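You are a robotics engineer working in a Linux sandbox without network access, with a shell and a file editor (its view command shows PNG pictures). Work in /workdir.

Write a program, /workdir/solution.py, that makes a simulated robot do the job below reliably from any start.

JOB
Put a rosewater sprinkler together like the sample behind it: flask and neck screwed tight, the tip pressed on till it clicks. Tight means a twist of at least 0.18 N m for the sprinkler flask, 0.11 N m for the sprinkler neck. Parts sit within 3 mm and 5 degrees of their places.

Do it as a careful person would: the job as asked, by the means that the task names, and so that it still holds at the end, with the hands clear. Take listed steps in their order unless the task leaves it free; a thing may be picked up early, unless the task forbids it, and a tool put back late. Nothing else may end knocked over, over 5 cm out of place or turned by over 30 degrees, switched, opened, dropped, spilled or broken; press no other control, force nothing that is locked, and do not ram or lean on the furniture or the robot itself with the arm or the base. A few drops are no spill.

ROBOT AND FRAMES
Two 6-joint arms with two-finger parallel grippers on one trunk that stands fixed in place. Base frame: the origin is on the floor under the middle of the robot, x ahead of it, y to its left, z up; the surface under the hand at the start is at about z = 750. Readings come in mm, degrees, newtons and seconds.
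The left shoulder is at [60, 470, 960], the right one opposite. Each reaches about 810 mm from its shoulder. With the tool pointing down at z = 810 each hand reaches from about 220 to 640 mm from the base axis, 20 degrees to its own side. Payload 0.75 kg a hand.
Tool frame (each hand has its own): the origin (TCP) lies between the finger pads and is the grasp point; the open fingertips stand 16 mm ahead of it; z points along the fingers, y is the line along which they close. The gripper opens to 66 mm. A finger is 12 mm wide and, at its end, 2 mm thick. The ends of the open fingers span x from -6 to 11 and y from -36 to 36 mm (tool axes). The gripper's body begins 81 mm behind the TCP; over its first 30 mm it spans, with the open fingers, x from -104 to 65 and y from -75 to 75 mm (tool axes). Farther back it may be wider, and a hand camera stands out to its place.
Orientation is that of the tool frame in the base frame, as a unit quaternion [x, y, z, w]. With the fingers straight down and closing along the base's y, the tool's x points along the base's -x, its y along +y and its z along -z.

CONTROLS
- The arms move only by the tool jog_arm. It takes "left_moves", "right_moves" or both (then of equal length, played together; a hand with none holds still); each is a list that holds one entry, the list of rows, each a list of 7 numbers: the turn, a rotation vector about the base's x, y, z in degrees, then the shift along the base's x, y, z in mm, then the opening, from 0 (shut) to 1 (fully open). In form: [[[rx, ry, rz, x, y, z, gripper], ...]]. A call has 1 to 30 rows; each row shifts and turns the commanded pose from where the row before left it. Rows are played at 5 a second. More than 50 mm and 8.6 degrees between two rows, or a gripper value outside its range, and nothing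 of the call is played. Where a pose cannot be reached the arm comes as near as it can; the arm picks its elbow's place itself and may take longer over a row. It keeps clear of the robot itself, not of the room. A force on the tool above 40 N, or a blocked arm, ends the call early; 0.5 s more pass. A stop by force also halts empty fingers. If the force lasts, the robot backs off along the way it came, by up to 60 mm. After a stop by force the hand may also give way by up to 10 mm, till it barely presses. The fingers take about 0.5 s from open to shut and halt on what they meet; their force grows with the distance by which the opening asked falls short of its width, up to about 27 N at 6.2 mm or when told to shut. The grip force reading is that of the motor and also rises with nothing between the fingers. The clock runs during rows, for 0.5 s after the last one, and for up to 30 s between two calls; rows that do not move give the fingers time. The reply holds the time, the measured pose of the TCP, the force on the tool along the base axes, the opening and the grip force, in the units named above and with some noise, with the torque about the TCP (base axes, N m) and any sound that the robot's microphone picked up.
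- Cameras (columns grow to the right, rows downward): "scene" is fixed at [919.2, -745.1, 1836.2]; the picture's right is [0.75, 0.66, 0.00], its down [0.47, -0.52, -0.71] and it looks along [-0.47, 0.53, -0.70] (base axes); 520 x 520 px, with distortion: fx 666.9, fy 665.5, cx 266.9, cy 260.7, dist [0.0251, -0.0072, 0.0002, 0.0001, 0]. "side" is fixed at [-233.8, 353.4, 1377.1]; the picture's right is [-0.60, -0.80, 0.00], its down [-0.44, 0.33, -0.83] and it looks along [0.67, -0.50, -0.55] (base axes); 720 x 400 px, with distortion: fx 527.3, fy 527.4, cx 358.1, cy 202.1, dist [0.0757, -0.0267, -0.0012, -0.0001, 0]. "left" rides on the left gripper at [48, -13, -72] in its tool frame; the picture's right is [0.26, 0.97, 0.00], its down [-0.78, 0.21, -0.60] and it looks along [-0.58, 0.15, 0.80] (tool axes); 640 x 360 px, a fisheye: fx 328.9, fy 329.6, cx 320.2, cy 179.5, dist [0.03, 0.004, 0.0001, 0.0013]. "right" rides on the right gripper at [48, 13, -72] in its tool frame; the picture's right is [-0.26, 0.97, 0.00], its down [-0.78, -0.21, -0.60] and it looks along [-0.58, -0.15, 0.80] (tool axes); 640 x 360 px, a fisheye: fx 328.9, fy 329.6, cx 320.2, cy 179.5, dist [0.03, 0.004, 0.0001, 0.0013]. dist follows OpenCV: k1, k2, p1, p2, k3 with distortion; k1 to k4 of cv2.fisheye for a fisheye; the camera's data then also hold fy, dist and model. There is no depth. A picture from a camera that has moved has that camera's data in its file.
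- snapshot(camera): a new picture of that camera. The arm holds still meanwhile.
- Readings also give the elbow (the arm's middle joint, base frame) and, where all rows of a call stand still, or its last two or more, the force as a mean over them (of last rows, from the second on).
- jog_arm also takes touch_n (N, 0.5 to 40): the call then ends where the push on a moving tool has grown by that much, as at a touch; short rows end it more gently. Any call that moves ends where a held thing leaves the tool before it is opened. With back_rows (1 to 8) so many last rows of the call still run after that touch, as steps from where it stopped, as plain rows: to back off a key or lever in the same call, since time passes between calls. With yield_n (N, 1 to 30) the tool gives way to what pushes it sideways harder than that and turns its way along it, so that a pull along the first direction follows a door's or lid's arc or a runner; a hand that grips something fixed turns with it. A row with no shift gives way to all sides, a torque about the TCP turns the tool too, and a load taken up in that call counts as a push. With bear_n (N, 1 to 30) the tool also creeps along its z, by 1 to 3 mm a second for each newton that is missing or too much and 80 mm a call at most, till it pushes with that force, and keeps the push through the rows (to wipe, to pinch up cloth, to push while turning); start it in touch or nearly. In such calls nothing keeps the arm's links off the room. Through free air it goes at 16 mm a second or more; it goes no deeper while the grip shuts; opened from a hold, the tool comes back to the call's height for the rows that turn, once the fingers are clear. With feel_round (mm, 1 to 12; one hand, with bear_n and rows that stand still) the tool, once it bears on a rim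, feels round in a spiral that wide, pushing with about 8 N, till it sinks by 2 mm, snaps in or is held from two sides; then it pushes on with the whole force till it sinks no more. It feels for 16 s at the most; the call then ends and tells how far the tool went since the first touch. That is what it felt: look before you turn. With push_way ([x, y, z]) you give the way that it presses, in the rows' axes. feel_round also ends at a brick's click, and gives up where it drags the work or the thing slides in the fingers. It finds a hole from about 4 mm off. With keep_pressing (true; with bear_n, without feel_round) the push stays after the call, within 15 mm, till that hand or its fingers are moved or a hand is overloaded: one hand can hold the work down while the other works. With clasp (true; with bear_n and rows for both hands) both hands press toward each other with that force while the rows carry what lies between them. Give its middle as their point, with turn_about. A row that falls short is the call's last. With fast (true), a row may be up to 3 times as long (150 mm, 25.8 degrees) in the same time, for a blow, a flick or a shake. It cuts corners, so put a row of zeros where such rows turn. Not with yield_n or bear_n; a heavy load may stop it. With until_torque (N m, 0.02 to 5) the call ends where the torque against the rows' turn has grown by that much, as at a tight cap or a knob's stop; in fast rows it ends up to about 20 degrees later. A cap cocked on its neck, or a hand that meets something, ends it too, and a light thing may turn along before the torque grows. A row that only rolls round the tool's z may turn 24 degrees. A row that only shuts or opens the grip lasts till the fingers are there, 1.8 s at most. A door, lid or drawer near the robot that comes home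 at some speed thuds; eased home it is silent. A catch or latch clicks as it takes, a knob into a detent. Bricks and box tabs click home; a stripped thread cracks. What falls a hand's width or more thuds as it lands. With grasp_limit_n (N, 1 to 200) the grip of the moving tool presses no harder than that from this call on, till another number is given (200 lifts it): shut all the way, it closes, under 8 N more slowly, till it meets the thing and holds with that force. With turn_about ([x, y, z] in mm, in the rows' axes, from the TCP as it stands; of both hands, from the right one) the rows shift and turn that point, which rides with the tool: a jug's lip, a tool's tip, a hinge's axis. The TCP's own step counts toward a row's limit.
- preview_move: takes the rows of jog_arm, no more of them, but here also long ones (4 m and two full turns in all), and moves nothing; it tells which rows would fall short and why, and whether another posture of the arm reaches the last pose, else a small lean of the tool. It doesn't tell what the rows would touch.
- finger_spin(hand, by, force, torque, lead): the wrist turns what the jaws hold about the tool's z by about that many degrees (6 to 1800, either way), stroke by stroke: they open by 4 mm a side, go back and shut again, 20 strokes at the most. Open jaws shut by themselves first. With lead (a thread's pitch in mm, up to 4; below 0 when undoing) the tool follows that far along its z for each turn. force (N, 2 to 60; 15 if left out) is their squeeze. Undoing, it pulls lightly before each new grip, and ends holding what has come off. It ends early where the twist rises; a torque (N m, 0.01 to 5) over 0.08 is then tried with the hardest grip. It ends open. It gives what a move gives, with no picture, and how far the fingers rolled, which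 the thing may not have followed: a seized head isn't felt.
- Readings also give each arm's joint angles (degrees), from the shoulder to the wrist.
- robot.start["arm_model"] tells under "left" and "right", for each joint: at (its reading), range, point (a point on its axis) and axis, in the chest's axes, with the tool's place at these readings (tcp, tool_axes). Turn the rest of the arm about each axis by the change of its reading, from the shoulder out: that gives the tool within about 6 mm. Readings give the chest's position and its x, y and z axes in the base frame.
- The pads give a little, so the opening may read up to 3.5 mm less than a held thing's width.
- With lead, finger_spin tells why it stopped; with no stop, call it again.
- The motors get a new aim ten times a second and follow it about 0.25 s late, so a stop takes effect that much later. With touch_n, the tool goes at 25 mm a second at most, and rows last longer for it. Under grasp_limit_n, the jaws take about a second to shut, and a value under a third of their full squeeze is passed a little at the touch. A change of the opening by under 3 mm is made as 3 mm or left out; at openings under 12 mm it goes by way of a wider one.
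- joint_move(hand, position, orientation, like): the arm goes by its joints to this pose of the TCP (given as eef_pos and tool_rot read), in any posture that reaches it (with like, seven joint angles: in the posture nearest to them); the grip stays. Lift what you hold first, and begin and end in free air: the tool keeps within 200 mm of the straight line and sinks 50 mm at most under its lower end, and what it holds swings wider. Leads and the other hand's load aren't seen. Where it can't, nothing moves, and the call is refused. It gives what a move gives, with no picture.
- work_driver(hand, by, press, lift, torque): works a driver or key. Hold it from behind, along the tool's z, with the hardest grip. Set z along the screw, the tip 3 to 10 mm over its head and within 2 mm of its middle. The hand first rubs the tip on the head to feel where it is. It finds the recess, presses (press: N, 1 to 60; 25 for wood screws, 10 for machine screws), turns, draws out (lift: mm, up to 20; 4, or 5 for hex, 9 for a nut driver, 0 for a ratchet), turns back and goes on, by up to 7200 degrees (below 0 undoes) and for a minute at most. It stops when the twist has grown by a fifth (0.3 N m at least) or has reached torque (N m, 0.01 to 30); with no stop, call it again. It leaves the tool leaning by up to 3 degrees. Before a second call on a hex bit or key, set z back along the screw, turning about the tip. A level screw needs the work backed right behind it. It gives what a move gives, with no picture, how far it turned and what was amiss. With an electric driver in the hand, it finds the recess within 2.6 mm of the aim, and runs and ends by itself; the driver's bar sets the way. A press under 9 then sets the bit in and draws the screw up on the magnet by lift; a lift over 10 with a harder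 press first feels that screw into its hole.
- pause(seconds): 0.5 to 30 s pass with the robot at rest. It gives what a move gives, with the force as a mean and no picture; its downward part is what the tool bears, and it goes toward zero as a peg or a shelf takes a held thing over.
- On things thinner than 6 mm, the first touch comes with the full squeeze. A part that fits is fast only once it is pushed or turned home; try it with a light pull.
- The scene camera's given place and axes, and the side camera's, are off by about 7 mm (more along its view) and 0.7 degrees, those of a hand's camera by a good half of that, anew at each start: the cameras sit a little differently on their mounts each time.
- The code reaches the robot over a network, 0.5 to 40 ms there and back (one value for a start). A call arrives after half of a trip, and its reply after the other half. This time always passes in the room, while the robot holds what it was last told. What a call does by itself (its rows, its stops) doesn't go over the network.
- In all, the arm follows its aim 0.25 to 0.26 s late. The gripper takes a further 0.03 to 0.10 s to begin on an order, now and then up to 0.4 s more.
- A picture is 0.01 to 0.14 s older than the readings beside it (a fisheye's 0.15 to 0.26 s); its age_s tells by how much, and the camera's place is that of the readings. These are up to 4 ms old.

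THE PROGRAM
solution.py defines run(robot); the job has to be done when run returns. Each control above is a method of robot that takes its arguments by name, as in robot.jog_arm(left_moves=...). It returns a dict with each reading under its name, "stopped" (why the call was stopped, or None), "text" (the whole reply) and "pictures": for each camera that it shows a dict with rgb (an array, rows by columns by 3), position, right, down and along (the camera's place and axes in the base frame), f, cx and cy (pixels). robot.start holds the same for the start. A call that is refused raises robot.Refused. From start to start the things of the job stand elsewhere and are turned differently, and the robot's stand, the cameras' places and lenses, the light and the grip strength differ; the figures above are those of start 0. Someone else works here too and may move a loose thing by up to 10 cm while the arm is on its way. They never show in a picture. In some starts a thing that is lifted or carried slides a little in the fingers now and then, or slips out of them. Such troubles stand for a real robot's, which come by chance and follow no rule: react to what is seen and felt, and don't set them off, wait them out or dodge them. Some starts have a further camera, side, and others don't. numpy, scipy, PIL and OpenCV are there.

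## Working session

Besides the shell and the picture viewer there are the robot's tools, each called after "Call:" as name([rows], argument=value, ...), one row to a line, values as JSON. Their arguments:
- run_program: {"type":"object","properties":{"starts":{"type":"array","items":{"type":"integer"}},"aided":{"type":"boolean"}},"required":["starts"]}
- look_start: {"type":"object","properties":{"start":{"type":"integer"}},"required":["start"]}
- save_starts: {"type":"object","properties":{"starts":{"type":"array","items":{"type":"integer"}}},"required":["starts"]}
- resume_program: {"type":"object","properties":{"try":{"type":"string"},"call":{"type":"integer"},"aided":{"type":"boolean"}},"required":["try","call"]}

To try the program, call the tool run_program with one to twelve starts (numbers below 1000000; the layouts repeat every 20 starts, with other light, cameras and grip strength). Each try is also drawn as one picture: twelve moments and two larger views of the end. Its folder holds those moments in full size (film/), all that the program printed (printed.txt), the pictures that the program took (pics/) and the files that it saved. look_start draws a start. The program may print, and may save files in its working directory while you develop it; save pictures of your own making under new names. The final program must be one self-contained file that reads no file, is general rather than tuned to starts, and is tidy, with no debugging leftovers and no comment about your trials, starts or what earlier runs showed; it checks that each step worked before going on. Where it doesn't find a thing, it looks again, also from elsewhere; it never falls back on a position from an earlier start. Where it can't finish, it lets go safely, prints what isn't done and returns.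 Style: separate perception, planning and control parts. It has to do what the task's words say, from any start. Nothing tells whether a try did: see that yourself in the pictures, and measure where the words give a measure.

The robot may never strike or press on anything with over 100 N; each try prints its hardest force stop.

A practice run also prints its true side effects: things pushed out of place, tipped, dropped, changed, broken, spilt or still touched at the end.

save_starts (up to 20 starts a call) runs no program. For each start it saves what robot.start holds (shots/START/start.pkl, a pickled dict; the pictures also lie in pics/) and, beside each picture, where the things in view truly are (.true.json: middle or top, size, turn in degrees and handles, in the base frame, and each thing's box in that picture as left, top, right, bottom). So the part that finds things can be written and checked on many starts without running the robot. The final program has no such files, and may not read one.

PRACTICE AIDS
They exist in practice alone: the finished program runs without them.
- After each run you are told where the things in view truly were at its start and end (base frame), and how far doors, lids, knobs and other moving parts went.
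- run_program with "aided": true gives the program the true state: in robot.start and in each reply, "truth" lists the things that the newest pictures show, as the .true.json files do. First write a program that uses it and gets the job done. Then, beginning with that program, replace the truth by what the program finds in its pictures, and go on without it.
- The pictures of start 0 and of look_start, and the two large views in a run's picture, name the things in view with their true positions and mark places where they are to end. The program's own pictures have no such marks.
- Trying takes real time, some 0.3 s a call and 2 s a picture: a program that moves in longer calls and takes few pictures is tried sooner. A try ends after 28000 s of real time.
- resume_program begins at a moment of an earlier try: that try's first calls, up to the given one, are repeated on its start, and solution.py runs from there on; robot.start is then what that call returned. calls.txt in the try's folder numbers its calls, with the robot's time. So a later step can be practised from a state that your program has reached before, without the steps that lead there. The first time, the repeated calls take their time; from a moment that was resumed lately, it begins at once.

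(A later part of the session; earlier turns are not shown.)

```bash
cd /workdir && cat src/b_belief.py
```

```text
# ======================================================================== perception: pictures

class Picture:
    """A picture with its colours sorted into materials, and with the robot's own parts masked."""

    def __init__(self, camera, data, joints, gaps):
        self.camera, self.joints, self.gaps, self.fits = camera, joints, gaps, {}
        self.lens = Lens(data)
        self.given = given_pose(data)
        rgb = data["rgb"].astype(np.float32)
        lab = cv2.cvtColor(cv2.GaussianBlur(rgb / 255, (0, 0), 0.7), cv2.COLOR_RGB2Lab)
        self.materials = self._materials(rgb)
        self.colour = np.dstack([lab * np.float32([0.6, 1, 1]), 20 * ramp(self.materials[ENAMEL], 0.35, 1)])
        self.masked = self._robot_mask(rgb)
        self.specks = self._specks(rgb)

    @staticmethod
    def _specks(rgb):
        """How much darker than its near surroundings each pixel is."""
        light = cv2.GaussianBlur(rgb.mean(2), (0, 0), 0.6)
        around = cv2.morphologyEx(light, cv2.MORPH_CLOSE, cv2.getStructuringElement(cv2.MORPH_ELLIPSE, (7, 7)))
        return (around - light) / (around + 20)

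    @staticmethod
    def _materials(rgb):
        smooth = np.log(cv2.GaussianBlur(rgb, (0, 0), 0.8) + 12)
        red, yellow = smooth[..., 0] - smooth[..., 1], smooth[..., 1] - smooth[..., 2]
        light = rgb.mean(2)
        grey = (light > 60) & (rgb.max(2) < 245) & (np.abs(red - 0.03) < 0.1) & (np.abs(yellow - 0.1) < 0.11)
        if grey.sum() < 100:
            grey = np.ones_like(grey)
        red, yellow, level = red - np.median(red[grey]), yellow - np.median(yellow[grey]), np.median(light[grey])
        glare = ramp(smooth[..., :2].mean(2), np.log(min(1.45 * level, 225) + 12), np.log(min(1.8 * level, 250) + 13))
        lit = ramp(light, 25, 45)
        felt = ramp(-red, 0.12, 0.3)
        wood = ramp(red, 0.04, 0.13) * ramp(yellow, 0.03, 0.1) * lit
        brass = np.maximum(ramp(yellow, 0.06, 0.18) * ramp(red, -0.35, -0.15) * ramp(red, 0.22, 0.12) * lit, glare)
        copper = np.maximum(ramp(red, 0.12, 0.3), 0.7 * glare)
        enamel = cv2.morphologyEx(ramp(-red, 0.38, 0.68), cv2.MORPH_CLOSE, cv2.getStructuringElement(cv2.MORPH_ELLIPSE, (7, 7)))
        rubber = ramp(light, 0.7 * level, 0.4 * level) * (1 - felt)
        return np.float32([felt, wood, brass, copper, np.maximum(enamel, 0.35 * felt), rubber])

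    @staticmethod
    def _robot_mask(rgb):
        smooth = cv2.GaussianBlur(rgb, (0, 0), 1.5)
        light = smooth.mean(2)
        dark = (light < 0.42 * np.percentile(light, 75)) & (smooth[..., 1] - smooth[..., 0] < 9)
        dark = cv2.morphologyEx(dark.astype(np.uint8), cv2.MORPH_OPEN, np.ones((5, 5)))
        _, labels, stats, _ = cv2.connectedComponentsWithStats(dark)
        large = stats[:, cv2.CC_STAT_AREA] > 1500
        large[0] = False
        return cv2.dilate(large[labels].astype(np.uint8), np.ones((9, 9))) > 0

    def without(self, camera, bodies):
        """The same picture with some solids of revolution, given as shapes and poses, masked as well."""
        twin, mask = copy(self), np.zeros(self.masked.shape, np.uint8)
        for shape, frame in bodies:
            rings = inward(camera, outward(frame, shape.rings))
            for pair in zip(rings, rings[1:]):
                if np.min(pair, axis=(0, 1))[2] > 5:
                    cv2.fillConvexPoly(mask, cv2.convexHull(np.int32(self.lens.project(np.vstack(pair)).round())), 1)
        twin.masked = self.masked | (cv2.dilate(mask, np.ones((5, 5))) > 0)
        return twin

    def unmasked(self):
        twin = copy(self)
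        twin.masked = np.zeros_like(self.masked)
        return twin

    @staticmethod
    def sample(image, pixels):
        pixels = pixels.astype(np.float32)
        return cv2.remap(image, pixels[..., 0], pixels[..., 1], cv2.INTER_LINEAR, borderMode=cv2.BORDER_REPLICATE)

    def material_at(self, camera, points, material):
        """How much the picture shows of a material at some points, and whether it shows those points at all."""
        local = inward(camera, points)
        pixels = self.lens.project(local)
        shown = (local[..., 2] > 5) & self.lens.covers(pixels)
        columns, rows = np.moveaxis(np.round(pixels).astype(int) * shown[..., None], -1, 0)
        shown &= ~self.masked[rows, columns]
        return self.materials[material, rows, columns] * shown, shown

    def contrast(self, camera, inner, outer, material):
        """How much more of a material shows at the inner points than at the outer ones, and which pairs show."""
        (inside, shown), (outside, also_shown) = (self.material_at(camera, points, material) for points in (inner, outer))
        return (inside - outside) * (shown & also_shown), shown & also_shown

    def match(self, outline, spread):
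        """For each outline point: how far along its normal the fitting edge lies, and how clear that edge is."""
        reach = np.ceil(3 * spread.max() + 2.5)
        steps = np.arange(-reach, reach + 0.1, 0.5)
        normals = outline["normal"]
        pixels = outline["pixel"][:, None] + steps[:, None] * normals[:, None]
        sideways = np.c_[normals[:, 1], -normals[:, 0]][:, None]
        colour = sum(self.sample(self.colour, pixels + k * sideways) for k in (-1, 0, 1)) / 3
        rows = np.arange(len(normals))
        material = np.array([self.sample(layer, pixels) for layer in self.materials])[outline["material"], rows]
        slope = np.linalg.norm(colour[:, 2:] - colour[:, :-2], axis=2)[:, 2:-2]
        middle, steps = slope[:, 1:-1], steps[4:-4]
        crease = (outline["kind"] == CREASE)[:, None]
        gate = np.where(crease, 0.5 * (0.05 + material[:, :-8]), 0.05 + material[:, :-8] * (1 - 0.7 * material[:, 8:]))
        quality = ((middle >= slope[:, :-2]) & (middle > slope[:, 2:])) * middle / (middle + 5) * gate
        score = quality * np.exp(-steps ** 2 / (2 * spread[:, None] ** 2)) * (np.abs(steps) < 3 * spread[:, None])
        best = score.argmax(1)
        before, peak, after = (slope[rows, best + k] for k in range(3))
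        fraction = 0.25 * (before - after) / np.minimum(before - 2 * peak + after, -1e-6)
        found = score[rows, best] > 0
        return (steps[best] + fraction) * found, quality[rows, best] * found


def given_pose(data):
    axes = Rotation.from_matrix(np.c_[data["right"], data["down"], data["along"]]).as_matrix()
    return pose(data["position"], axes)


def read_pose(reading, hand):
    return pose(reading[hand + "_eef_pos"], Rotation.from_quat(reading[hand + "_tool_rot"]).as_matrix())


# ======================================================================== perception: where things are

# A thing with its nominal place in the frame of its parent: the room (None), a hand or another body.
Body = namedtuple("Body", "shape parent place")


class Belief:
    """One Gaussian over the arms' joint errors, the cameras' mounts and the poses of all bodies.

    Each has a block of six numbers. Pictures update them all at once, by fitting outlines to edges.
    """
    JOINT_ERROR = np.array([1.5, 1.5, 1.5, 2.5, 2.5, 3.0])
    JOINT_DRIFT = np.array([0.06, 0.08, 0.08, 0.15, 0.15, 0.15])
    DRIFT_LENGTH = 15.0
    HAND_MOUNT = np.array([0.45, 0.45, 0.45, 2.5, 2.5, 5.0])
    FIXED_MOUNT = np.array([0.6, 0.6, 0.6, 6.0, 6.0, 12.0])
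    EDGE_NOISE = 1.5
    SPREADS = (9.0, 6.0, 4.0, 2.8, 2.0, 1.4, 1.1)

    def __init__(self, start):
        self.mean, self.covariance = np.zeros(0), np.zeros((0, 0))
        self.blocks, self.priors, self.bodies = {}, {}, {}
        self.chains = {hand: Chain(start, hand) for hand in HANDS}
        self.mounts = {hand: inverse(read_pose(start, hand)) @ given_pose(start["pictures"][hand]) for hand in HANDS}
        self.joints = {hand: self.chains[hand].zero for hand in HANDS}
        self.cameras = tuple(start["pictures"])
        for hand in HANDS:
            self._restart(("error", hand), self.JOINT_ERROR)
            self._restart(("drift", hand), self.JOINT_DRIFT)
        for camera in self.cameras:
            self._restart(("mount", camera), self.HAND_MOUNT if camera in HANDS else self.FIXED_MOUNT)

    # ---------------------------------------------------------------- bookkeeping

    def _restart(self, key, sigma):
        if key not in self.blocks:
            self.blocks[key] = slice(len(self.mean), len(self.mean) + 6)
            self.mean, self.covariance = np.pad(self.mean, (0, 6)), np.pad(self.covariance, (0, 6))
        block = self.blocks[key]
        self.priors[key] = np.square(sigma)
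        self.mean[block] = self.covariance[block] = self.covariance[:, block] = 0
        self.covariance[block, block] = np.diag(self.priors[key])

    def copy(self):
        twin = copy(self)
        for field in ("mean", "covariance", "blocks", "priors", "bodies", "joints"):
            setattr(twin, field, getattr(self, field).copy())
        return twin

    def put(self, name, parent, place, sigma):
        """Starts a body anew at a place in its parent's frame; sigma is for its turn, then its shift."""
        self.bodies[name] = Body(SHAPES[name], parent, place)
        self._restart(name, sigma)

    def swivel(self, name, pivot, rotation):
        """Turns a body about one of its points, in its own axes."""
        block = self.blocks[name]
        moved = pose(self.mean[block][3:], turn(self.mean[block][:3])) @ pose(pivot - rotation @ pivot, rotation)
        self.mean[block] = np.r_[turn_vector(moved[:3, :3]), moved[:3, 3]]

    def loosen(self, key, sigma):
        block = self.blocks[key]
        self.covariance[block, block] += np.diag(np.square(sigma))

    def forget_certainty(self):
        """Keeps the estimates but returns to the first uncertainty, so that pictures can be used once more."""
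        self.covariance = np.diag(np.concatenate([self.priors[key] for key in self.blocks]))

    def hand_over(self, name, parent, sigma):
        """Ties a body, where it stands, to another parent, and adds to its uncertainty."""
        body, block = self.bodies[name], self.blocks[name]
        frame, twists = self.frame(name)
        parent_frame, parent_twists = self.frame(parent)
        change = np.eye(len(self.mean))
        change[block] = np.linalg.solve(self._own_twists(frame, frame), twists - parent_twists)
        self.covariance = change @ self.covariance @ change.T
        self.bodies[name] = body._replace(parent=parent, place=inverse(parent_frame) @ frame)
        self.mean[block] = 0
        self.loosen(name, sigma)

    def follow(self, joints):
        """Takes the arms' new readings; what was learnt for one posture only fades as they leave it."""
        for hand in HANDS:
            keep = self._kept_drift(hand, joints[hand])
            block = self.blocks["drift", hand]
            self.mean[block] *= keep
            self.covariance[block] *= keep
            self.covariance[:, block] *= keep
            self.loosen(("drift", hand), self.JOINT_DRIFT * np.sqrt(1 - keep ** 2))
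            self.joints[hand] = joints[hand]

    def _kept_drift(self, hand, joints):
        way = np.linalg.norm((joints - self.joints[hand]) * [1, 1, 1, 1, 1, 0.1])
        return np.exp(-way / self.DRIFT_LENGTH)

    def held(self, hand):
        """The body that is in a hand, or None."""
        return next((name for name, body in self.bodies.items() if body.parent == hand), None)

    def carrier(self, name):
        """The hand that a body goes with, or None."""
        while name in self.bodies:
            name = self.bodies[name].parent
        return name

    def stack(self, name):
        """A body and all that sit on it."""
        return [name, *(upper for other, body in self.bodies.items() if body.parent == name for upper in self.stack(other))]

    def strays(self):
        """The parts that lie about, neither on their pegs nor on the work nor in a hand."""
        return [name for name, body in self.bodies.items() if name in PARTS and PARTS[name].base and body.parent is None]

    def ground(self, points):
        """The height of the table, or of a board's felt, under some points."""
        over = [(np.abs(inward(self.pose(name), points)[..., :2]) < SHAPES[name].half).all(-1) for name in BOARDS]
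        return TABLE_Z + Board.felt_z * np.any(over, axis=0)

    def joint_error(self, hand, joints):
        """True less read joint angles, near these readings."""
        drift = self.mean[self.blocks["drift", hand]] * self._kept_drift(hand, joints)
        return self.mean[self.blocks["error", hand]] + drift

    # ---------------------------------------------------------------- frames

    @staticmethod
    def _own_twists(frame, nominal):
        axes = frame[:3, :3] * DEG
        return np.block([[axes, np.zeros((3, 3))], [np.cross(frame[:3, 3], axes.T).T, nominal[:3, :3]]])

    def _displaced(self, key, nominal, twists):
        block = self.blocks[key]
        frame = nominal @ pose(self.mean[block][3:], turn(self.mean[block][:3]))
        twists = twists.copy()
        twists[:, block] += self._own_twists(frame, nominal)
        return frame, twists

    def frame(self, name):
        """The pose of a body or a tool, and how each number of the estimate moves it."""
        twists = np.zeros((6, len(self.mean)))
        if name is None:
            return np.eye(4), twists
        if name in HANDS:
            joints = self.joints[name]
            tool, by_joint = self.chains[name].forward_twists(joints + self.joint_error(name, joints))
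            twists[:, self.blocks["error", name]] = twists[:, self.blocks["drift", name]] = by_joint
            return tool, twists
        body = self.bodies[name]
        parent, twists = self.frame(body.parent)
        return self._displaced(name, parent @ body.place, twists)

    def camera_frame(self, picture):
        if picture.camera not in HANDS:
            return self._displaced(("mount", picture.camera), picture.given, self.frame(None)[1])
        tool, twists = self.frame(picture.camera)
        return self._displaced(("mount", picture.camera), tool @ self.mounts[picture.camera], twists)

    def pose(self, name):
        return self.frame(name)[0]

    def position(self, name):
        return self.pose(name)[:3, 3]

    def relative(self, name, other):
        return inverse(self.pose(other)) @ self.pose(name)

    def doubt(self, name, other, point):
        """Covariance of the gap between two frames at a point of the room."""
        twists = self.frame(name)[1] - self.frame(other)[1]
        rates = twists[3:] + np.cross(twists[:3].T, point).T
        return rates @ self.covariance @ rates.T

    # ---------------------------------------------------------------- fitting

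    def outline(self, picture, names, spacing=3.5):
        """The visible edge points of these bodies, with the rate at which the estimate moves each across its edge."""
        camera, camera_twists = self.camera_frame(picture)
        lens, eye = picture.lens, camera[:3, 3]
        frames = {name: self.frame(name) for name in self.bodies}
        seen = [(name, self.bodies[name].shape, *frames[name]) for name in names]
        fingers = None
        if picture.camera in HANDS:
            fingers, (tool, tool_twists) = Fingers(picture.gaps[picture.camera]), self.frame(picture.camera)
            if fingers.gap > Fingers.SMALLEST_GAP:
                seen.append(("fingers", fingers, tool, tool_twists))
        pieces = []
        for name, shape, frame, twists in seen:
            step = spacing * np.linalg.norm(eye - frame[:3, 3]) / lens.focal[0]
            points, tangents, normals, kind, material, weight = shape.edges(inward(frame, eye), step)
            points = outward(frame, points)
            local = inward(camera, points)
            pixels = lens.project(local)
            keep = (local[:, 2] > 5) & lens.covers(pixels)
            if name != "fingers":
                keep &= ~behind_trunk(eye, points)
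                if self.bodies[name].parent != picture.camera:
                    keep[keep] = ~picture.masked[pixels[keep, 1].astype(int), pixels[keep, 0].astype(int)]
                if fingers:
                    keep &= ~fingers.hides(inward(tool, eye), inward(tool, points))
            for other, body in self.bodies.items():
                keep[keep] = ~self._hidden(body.shape, frames[other][0], eye, points[keep], -0.25 if other == name else 1.0)
            rates = np.stack([(lens.project(local[keep] + 1e-2 * axis) - pixels[keep]) / 1e-2 for axis in camera[:3, :3]], -1)
            along = unit(np.einsum("nij,nj->ni", rates, tangents[keep] @ frame[:3, :3].T))
            across = np.c_[-along[:, 1], along[:, 0]]
            gradient = np.einsum("ni,nij->nj", across, rates)
            side = np.where((gradient * (normals[keep] @ frame[:3, :3].T)).sum(1, keepdims=True) < 0, -1.0, 1.0)
            gradient *= side
            pieces.append(dict(name=np.full(keep.sum(), name), pixel=pixels[keep], normal=across * side, kind=kind[keep],
                               material=material[keep], weight=weight[keep],
                               rate=np.c_[np.cross(points[keep], gradient), gradient] @ (twists - camera_twists)))
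        return {key: np.concatenate([piece[key] for piece in pieces]) for key in pieces[0]} if pieces else None

    @staticmethod
    def _hidden(shape, frame, eye, points, grow):
        middle = outward(frame, [0, 0, shape.height / 2]) - eye
        size = np.hypot(shape.radius, shape.height / 2) + 2
        near = np.linalg.norm(np.cross(unit(points - eye), middle), axis=1) < size
        if near.any():
            near[near] = shape.hides(inward(frame, eye), inward(frame, points[near]), grow)
        return near

    def observe(self, picture, names, pins=()):
        """Fits these bodies to the picture. Returns, for each, how well it fits (0 to 1) and its count of edge points.

        Pins (body, point on it, pixel) tell roughly where a body shows; they only start the fit.
        """
        prior, information = self.mean.copy(), np.linalg.inv(self.covariance)
        for _ in range(3 if pins else 0):
            rates, misses = self._pinned(picture, pins)
            self.mean += np.linalg.solve(information + rates.T @ rates / 4, rates.T @ misses / 4 + information @ (prior - self.mean))
        for widest in self.SPREADS:
            outline = self.outline(picture, names)
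            if outline is None or len(outline["name"]) < 3:
                self.mean = prior
                return {name: (0.0, 0) for name in names}
            rates = outline["rate"]
            spread = np.clip(2 * np.sqrt(((rates @ self.covariance) * rates).sum(1)), self.SPREADS[-1], widest)
            misses, quality = picture.match(outline, spread)
            step = np.zeros_like(prior)
            for _ in range(5):
                left = misses - rates @ step
                weight = quality * outline["weight"] / (1 + (left / (0.6 * spread)) ** 2) / self.EDGE_NOISE ** 2
                total = information + rates.T @ (rates * weight[:, None])
                step = np.linalg.solve(total, rates.T @ (weight * misses) + information @ (prior - self.mean))
            self.mean += step
        self.covariance = np.linalg.inv((total + total.T) / 2)
        agreement = quality * (np.abs(misses - rates @ step) < 1.2)
        limb = outline["kind"] == LIMB
        return {name: (float(agreement[mine].mean()) if mine.any() else 0.0, int(mine.sum()))
                for name in (*names, "fingers") for mine in [limb & (outline["name"] == name)]}

    def _pinned(self, picture, pins):
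        camera, camera_twists = self.camera_frame(picture)
        rates, misses = [], []
        for name, point, pixel in pins:
            frame, twists = self.frame(name)
            point = outward(frame, point)
            local = inward(camera, point)
            shown = picture.lens.project(local)
            gradient = (picture.lens.project(local + 1e-2 * camera[:3, :3]) - shown).T / 1e-2
            rates.append(np.c_[np.cross(point, gradient), gradient] @ (twists - camera_twists))
            misses.append(pixel - shown)
        return np.vstack(rates), np.concatenate(misses)
```

```bash
cd /workdir && cat src/c_eyes.py
```

```text
# ======================================================================== perception: finding things

def resting(shape, axis):
    """The pose in which a part with its axis this way rests on level ground, its heart over the origin."""
    rotation = rotation_onto(UP, axis)
    heart = rotation @ shape.heart.mean(0)
    return pose([-heart[0], -heart[1], -(shape.rings @ rotation[2]).min()], rotation)


def directions(tilts, step):
    """Directions at these angles from the vertical, about so many degrees apart."""
    return [turn(UP * heading) @ turn([0, tilt, 0]) @ UP for tilt in tilts
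            for heading in np.linspace(0, 360, int(360 * np.sin(tilt * DEG) / step) + 1, endpoint=False)]


def probes(shape, frame, eye, pixel_angle, slack=0.0):
    """Pairs of points just inside and just outside a shape's outline, or by some slack more."""
    local_eye = inward(frame, eye)
    pixel = pixel_angle * np.linalg.norm(local_eye)
    points, tangents, normals, kind, material, _ = shape.edges(local_eye, 5 * pixel + slack)
    keep = (kind == LIMB) & (material == shape.material) & ~shape.hides(local_eye, points, -0.25)
    across = unit(np.cross(tangents, points - local_eye))
    across *= np.sign((across * normals).sum(1, keepdims=True))
    depths = (3.0 * pixel, 8.0) if isinstance(shape, Board) else (2.0 * pixel + slack,)
    return [outward(frame, np.vstack([(points + side * depth * across)[keep] for depth in depths])) for side in (-1, 1)]


def filling(views, shape, stance, spots):
    """How much of a shape's material some views (picture, camera's pose) show at each spot, and how well each view shows it."""
    hearts = spots[:, None] + outward(stance, shape.heart)
    filled, shown = np.array([picture.material_at(camera, hearts, shape.material) for picture, camera in views]).mean(3).swapaxes(0, 1)
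    return filled.sum(0) / np.maximum(shown.sum(0), 1), shown


def candidates(views, shape, stances, spots, count, slack=0.0):
    """The few poses, each a stance at a spot, at which an outline stands out best in some views."""
    filled, shown = filling(views, shape, stances[0], spots)
    spots, shown, found = spots[filled > 0.4], shown[:, filled > 0.4], []
    tiles = spots[:, :2] // 60
    for tile in np.unique(tiles, axis=0):
        inside = (tiles == tile).all(1)
        near, middle = spots[inside], spots[inside].mean(0)
        clearest = [views[index] for index in np.argsort(-shown[:, inside].mean(1))[:4]]
        for stance in stances:
            contrast = np.zeros(len(near))
            for picture, camera in clearest:
                pair = probes(shape, shifted(stance, middle), camera[:3, 3], 1 / picture.lens.focal[0], slack)
                inner, outer = ((near - middle)[:, None] + points for points in pair)
                contrast += picture.contrast(camera, inner, outer, shape.material)[0].mean(1) / len(clearest)
            found.append((contrast.max(), shifted(stance, near[contrast.argmax()])))
    chosen = []
    for contrast, frame in sorted(found, key=lambda entry: -entry[0]):
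        if contrast > 0.15 and len(chosen) < count and all(np.abs(difference(frame, other)).max() > 25 for other in chosen):
            chosen.append(frame)
    return chosen


def spots_between(low, high, step=3.0):
    xs, ys = np.meshgrid(np.arange(low[0], high[0], step), np.arange(low[1], high[1], step))
    return np.c_[xs.ravel(), ys.ravel(), np.full(xs.size, TABLE_Z)]


# How well a thing fits a picture at a pose, and the pins that lead a fit there.
Sighting = namedtuple("Sighting", "score frame pins")


class Eyes:
    """Keeps the belief up to date with the robot's readings and pictures."""
    ON_PEG = (0.3, 0.3, 0.01, 0.5, 0.5, 0.2)
    ON_GROUND = (1.0, 1.0, 0.01, 2.0, 2.0, 0.3)
    SLID = (4.0, 4.0, 0.01, 0.8, 0.8, 1.0)
    ASTRAY = (8.0, 8.0, 0.01, 3.0, 3.0, 3.0)
    WORK_AREA = ((200, -480), (800, 480))
    FARTHEST_MOVE = 125.0
    MISFIT, GOOD_FIT, FEWEST_POINTS = 0.08, 0.16, 25
    PROMINENT = 0.33

    def __init__(self, robot):
        self.robot, self.belief = robot, Belief(robot.start)
        self.missing, self.moved = {*BOARDS, "foot", "sample"}, set()
        self.first_survey = None
        self.note(robot.start)

    def note(self, reply):
        self.reading = reply
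        self.belief.follow({hand: chain.refine(chain.from_reading(reply[hand + "_joint angles"]), read_pose(reply, hand))
                            for hand, chain in self.belief.chains.items()})

    def picture(self, camera):
        belief = self.belief
        data = self.robot.snapshot(camera=camera)["pictures"][camera]
        joints = dict(belief.joints)
        if camera in HANDS:
            joints[camera] = belief.chains[camera].refine(joints[camera], given_pose(data) @ inverse(belief.mounts[camera]))
            belief.follow(joints)
        return Picture(camera, data, joints, {hand: self.reading[hand + "_finger_gap"] for hand in HANDS})

    def look(self, camera):
        """Takes a picture and fits all things to it. Those that are missing or not in their places are sought."""
        belief, picture = self.belief, self.picture(camera)
        if belief.held(camera):
            self.follow_hold(picture, belief.held(camera))
        trial = belief.copy()
        picture.fits = trial.observe(picture, list(belief.bodies))
        self.missing -= {name for name in picture.fits if self.shows(picture, name)}
        wanted = [name for name in (*BOARDS, "foot", "sample") if name in self.missing or self._doubtful(picture, name)]
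        found = {name: self.seek(picture, name) for name in wanted}
        self.missing -= {name for name in wanted if found[name]}
        if wanted:
            gone = [part for name in wanted if not found[name] and self.misses(picture, name) for part in belief.stack(name)]
            picture.fits.update(belief.observe(picture, [name for name in belief.bodies if name not in gone], sum(found.values(), [])))
        else:
            belief.mean, belief.covariance = trial.mean, trial.covariance
        if "tip" in belief.bodies and belief.bodies["tip"].parent not in BOARDS:
            self.read_holes(picture)
        return picture

    def read_holes(self, picture):
        """The tip's outline hardly tells how it leans; from near by, the rings of holes in its top do."""
        belief, middle = self.belief, 15.5 * UP
        camera = inverse(shifted(belief.pose("tip"), belief.pose("tip")[:3, :3] @ middle)) @ belief.camera_frame(picture)[0]
        if np.linalg.norm(camera[:3, 3]) > 150:
            return
        leans = Rotation.from_rotvec(np.array(list(product(range(-20, 21), range(-20, 21), [0]))) * DEG).as_matrix()
        holes = np.einsum("mij,nj->mni", leans, TIP_HOLES - middle)
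        facing = (unit(holes) * unit(camera[:3, 3] - holes)).sum(-1) > 0.25
        darkness = picture.sample(picture.specks, picture.lens.project(inward(camera, holes)))
        scores = (darkness * facing).sum(1) / np.maximum(facing.sum(1), 80)
        if scores.max() > max(0.06, 3 * np.median(scores)):
            belief.swivel("tip", middle, leans[scores.argmax()])

    def shows(self, picture, name):
        """Whether a picture clearly shows a thing in its place."""
        fit, count = picture.fits.get(name, (0.0, 0))
        return count >= self.FEWEST_POINTS and fit > self.GOOD_FIT

    def misses(self, picture, name):
        """Whether a picture should have shown a thing and did not. The collar's glints blur it from afar."""
        fit, count = picture.fits.get(name, (0.0, 0))
        return count >= self.FEWEST_POINTS * (2 if name == "collar" else 1) and fit < self.MISFIT

    def gone(self, name, pictures):
        """Whether a thing is clearly missing in one of some pictures and shows in none."""
        return any(self.misses(picture, name) for picture in pictures) and self.unconfirmed(name, pictures)

    def unconfirmed(self, name, pictures):
        """Whether the place of a thing is in view in some pictures and none of them clearly shows it."""
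        in_view = any(picture.fits.get(name, (0.0, 0))[1] >= self.FEWEST_POINTS for picture in pictures)
        return in_view and not any(self.shows(picture, name) for picture in pictures)

    def _doubtful(self, picture, name):
        body = self.belief.bodies.get(name)
        return body is not None and body.parent is None and any(self.misses(picture, part) for part in self.belief.stack(name))

    def refit(self, pictures):
        """Uses pictures once more, now that everything in them is roughly known."""
        belief, joints = self.belief, dict(self.belief.joints)
        belief.forget_certainty()
        for picture in pictures:
            belief.follow(picture.joints)
            belief.observe(picture, list(belief.bodies))
        belief.follow(joints)

    def table_edge(self, inside):
        """How near to the robot the table reaches: the first line across it, seen from a place known to be on it."""
        picture = self.picture("scene")
        fits = self.belief.observe(picture, list(self.belief.bodies))
        if max(fits[name][0] for name in BOARDS) < self.GOOD_FIT:
            return inside
        xs = np.arange(inside, inside - 200, -2.0)
        points = np.array([[[x, y, TABLE_Z] for y in range(-380, 381, 10)] for x in xs])
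        colours = picture.sample(picture.colour, picture.lens.project(inward(self.belief.camera_frame(picture)[0], points)))
        change = np.linalg.norm(np.median(colours[6:] - colours[:-6], axis=1), axis=1)
        return xs[np.argmax(change > 2.2) + 3]

    # ---------------------------------------------------------------- parts in the fingers

    def follow_hold(self, picture, part):
        """Searches a hand's picture for a part that may have slid or turned in its fingers, and moves it where it fits far better."""
        belief, shape, hand = self.belief, SHAPES[part], picture.camera
        tool, hold, bare = belief.pose(hand), belief.relative(part, hand), picture.unmasked()
        camera, down = inverse(tool) @ belief.camera_frame(picture)[0], unit(-tool[2, :3] * [1, 0, 1])
        pivot = outward(hold, PARTS[part].carry.height * UP)

        def likelihood(shifts, place):
            aside = np.linalg.norm(shifts - np.maximum(shifts @ down, 0)[..., None] * down, axis=-1)
            return 1 / (1 + (aside / 7) ** 2) / (1 + (angle_between(place[:3, 2], hold[:3, 2]) / 40) ** 2)

        def refined(start):
            fit, place = self._held_fit(picture, part, start)
            return fit * likelihood(outward(place, PARTS[part].carry.height * UP) - pivot, place), place

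        shifts = np.array(list(product(range(-9, 10), [0], range(-3, 15))), float)
        angles, rough = np.arange(-3, 4) * np.clip(330 / shape.height, 4, 10), []
        for sideways, forward in product([0] if part == "neck" else angles, angles):
            place = pose(pivot, turn([sideways, forward, 0])) @ shifted(hold, -pivot)
            pair = probes(shape, place, camera[:3, 3], 1 / picture.lens.focal[0], 0.2)
            scores = bare.contrast(camera, *(points + shifts[:, None] for points in pair), shape.material)[0].mean(1)
            scores *= likelihood(shifts, place)
            rough.append((scores.max(), shifted(place, shifts[scores.argmax()])))
        score, place = max((refined(start) for _, start in sorted(rough, key=lambda entry: -entry[0])[:10]), key=lambda entry: entry[0])
        present = refined(hold)[0]
        if score > max(1.4 * present, present + 0.05):
            belief.put(part, hand, place, self.SLID)

    def _held_fit(self, picture, part, start):
        """Fits a held part to its hand's picture. Returns how well its edges fit, a ring's hole too, and the hold that it comes to."""
        trial = self.belief.copy()
        trial.put(part, picture.camera, start, self.SLID)
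        trial.observe(picture, [part])
        outline = trial.outline(picture, [part])
        misses, quality = picture.match(outline, np.full(len(outline["kind"]), Belief.SPREADS[-1]))
        kinds = [(outline["name"] == part) & (outline["kind"] == kind) for kind in ((LIMB, CREASE) if SHAPES[part].bore else (LIMB,))]
        fit = sum((quality * (np.abs(misses) < 1.2))[mine].sum() / max(mine.sum(), 1) for mine in kinds)
        return fit, trial.relative(part, picture.camera)

    # ---------------------------------------------------------------- things that stand on the table

    def _stand(self, belief, name, frame):
        """Starts a thing anew, roughly at a pose on the table; a new board comes with its parts."""
        new = name not in belief.bodies
        belief.put(name, None, frame, (0.02, 0.02, 10.0 if name in BOARDS else 0.01, 40.0, 40.0, 0.1))
        if new and name in BOARDS:
            for part, (along, height) in SHAPES[name].pegs.items():
                belief.put(part, name, pose([along, 0, height]), self.ON_PEG)

    def _sighting(self, picture, name, frame):
        """Fits a thing and all on it, starting from a pose; the part that stands out least gives the score."""
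        trial = self.belief.copy()
        self._stand(trial, name, frame)
        fit, count = trial.observe(picture, trial.stack(name))[name]
        camera = trial.camera_frame(picture)[0]
        score = min(self._prominence(picture, trial, part) for part in trial.stack(name) if part != "collar")
        if fit < self.GOOD_FIT or count < self.FEWEST_POINTS or not self._plausible(picture, trial, name):
            score = 0.0
        pins = [(name, point, picture.lens.project(inward(camera, outward(trial.pose(name), point))))
                for point in ([[60, 0, 10], [-60, 0, 10]] if name in BOARDS else [[0, 0, 10]])]
        return Sighting(score, frame, pins)

    @staticmethod
    def _prominence(picture, belief, name):
        """How clearly a body's material ends at its outline, from 0 to 1; 0 where too little of it is in view."""
        camera, shape = belief.camera_frame(picture)[0], SHAPES[name]
        inner, outer = probes(shape, belief.pose(name), camera[:3, 3], 1 / picture.lens.focal[0])
        contrast, shown = picture.contrast(camera, inner, outer, shape.material)
        return contrast.sum() / max(shown.sum(), 0.75 * len(shown))

    def _plausible(self, picture, belief, name):
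        """A foot stands on the bare table, and the sample's is the one that has a bead on it from the start."""
        if name not in ("foot", "sample"):
            return True
        camera, frame = belief.camera_frame(picture)[0], belief.pose(name)
        outer = probes(SHAPES["foot"], frame, camera[:3, 3], 1 / picture.lens.focal[0])[1]
        if picture.material_at(camera, outer[None], FELT)[0].mean() > 0.1 and name not in self.belief.bodies:
            return False
        return "bead" in belief.stack(name) or self._bears_bead(picture, belief, name) == (name == "sample")

    @staticmethod
    def _bears_bead(picture, belief, name):
        """Whether a foot has a bead on it, as the sample's has; None where the picture does not tell."""
        ring = outward(shifted(belief.pose(name), PARTS["bead"].home * UP), SHAPES["bead"].heart * [1.5, 1.5, 1])
        camera = belief.camera_frame(picture)[0]
        copper, shown = picture.material_at(camera, ring[None], COPPER)
        brass = picture.material_at(camera, ring[None], BRASS)[0]
        return bool((copper > brass + 0.1).mean() > 0.2) if shown.all() else None

    def seek(self, picture, name):
        """Searches a picture for a thing on the table and starts it anew where it is found. Returns its pins."""
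        belief, known = self.belief, name in self.belief.bodies
        place = belief.position(name) if known else None
        spots = spots_between(*((place - self.FARTHEST_MOVE, place + self.FARTHEST_MOVE) if known else self.WORK_AREA))
        stances = [pose(rotation=turn(UP * angle)) for angle in range(0, 360, 10 if name in BOARDS else 360)]
        frames = candidates([(picture, belief.camera_frame(picture)[0])], SHAPES[name], stances, spots, 4)
        best = max((self._sighting(picture, name, frame) for frame in frames), key=lambda sighting: sighting.score, default=None)
        if best is None or best.score < self.PROMINENT:
            return []
        if known:
            shift = np.linalg.norm(best.frame[:3, 3] - place)
            doubt = np.sqrt(np.trace(belief.doubt(name, picture.camera, place)))
            if doubt > 5 and shift < 3 * doubt:
                return best.pins
            if shift > 5:
                self.moved.add(name)
        self._stand(belief, name, best.frame)
        return best.pins

    # ---------------------------------------------------------------- parts that have gone astray

    @staticmethod
    def _unexplained(belief, pictures):
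        """Views, as pictures with their cameras' poses, in which all the known parts are masked."""
        trial, views = belief.copy(), []
        for picture in pictures:
            trial.follow(picture.joints)
            trial.observe(picture, list(trial.bodies))
            camera = trial.camera_frame(picture)[0]
            views.append((picture.without(camera, [(SHAPES[name], trial.pose(name)) for name in trial.bodies if name not in BOARDS]), camera))
        return views

    def glimpse(self, part, pictures):
        """Rough poses, the likeliest first, at which a lost part may stand or lie: on the ground, or on the work."""
        belief, shape = self.belief, SHAPES[part]
        spots = spots_between(*self.WORK_AREA)
        spots[:, 2] = belief.ground(spots)
        base = PARTS[part].base
        if base in belief.stack("foot"):
            heights = np.arange(PARTS[part].loose, SHAPES[base].height + 3, 3.0)
            spots = np.vstack([spots, outward(belief.pose(base), heights[:, None] * UP)])
        stances = [resting(shape, axis) for axis in directions((0, 90), 1200 / max(shape.height, 30))]
        if self.first_survey:
            spots = spots[filling(self._unexplained(*self.first_survey), shape, stances[0], spots)[0] < 0.25]
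        return candidates(self._unexplained(belief, pictures), shape, stances, spots, 3, slack=2.0)

    def pin_down(self, part, rough, pictures):
        """Fits a lost part, near a rough pose but turned in any way, to some near pictures. Returns whether it is there."""
        belief, shape = self.belief, SHAPES[part]
        skin, step = outward(rough, shape.skin), max(2.5, shape.radius / 6)
        spots = np.array(list(product(*(np.arange(low - 12, high + 12, step) for low, high in zip(skin.min(0), skin.max(0))))))
        apart = 14 if part == "neck" else 22.5
        stances = [pose(-rotation @ shape.heart.mean(0), rotation)
                   for axis in directions(np.arange(0, 91 if shape.bore else 170, apart), apart) for rotation in [rotation_onto(UP, axis)]]
        trials = [self._trial(part, frame, pictures) for frame in candidates(self._unexplained(belief, pictures), shape, stances, spots, 6, slack=1.0)]
        score, frame = max(trials, key=lambda trial: trial[0], default=(0.0, None))
        if score > self.PROMINENT * self.GOOD_FIT:
            self._lodge(part, frame)
        return part in belief.bodies

    def _lodge(self, part, frame):
        """Starts a found part anew: on its base, its peg or the ground where it stands on one of them, else just as it was seen."""
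        belief, base = self.belief, PARTS[part].base
        board = next(name for name in BOARDS if part in SHAPES[name].pegs)
        along, height = SHAPES[board].pegs[part]
        rests = [(board, [along, 0, height], self.ON_PEG), (None, [*frame[:2, 3], belief.ground(frame[:3, 3])], self.ON_GROUND)]
        if base in belief.stack("foot"):
            rests.append((base, PARTS[part].loose * UP, self.ON_PEG))
        for parent, point, sigma in rests:
            if angle_between(frame[:3, 2], UP) < 10 and np.linalg.norm(outward(belief.pose(parent), point) - frame[:3, 3]) < 4:
                belief.put(part, parent, pose(point), sigma)
                return
        belief.put(part, None, frame, (3.0, 3.0, 0.01, 1.5, 1.5, 1.5))

    def _trial(self, part, frame, pictures):
        """Fits a part to pictures, starting from a pose. Returns how well it fits, and the pose that it comes to."""
        for _ in range(2):
            trial, scores = self.belief.copy(), []
            trial.put(part, None, frame, self.ASTRAY)
            for picture in pictures:
                trial.follow(picture.joints)
                scores.append(trial.observe(picture, list(trial.bodies))[part][0] * self._prominence(picture, trial, part))
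            frame = trial.pose(part)
        return np.mean(scores), frame
```

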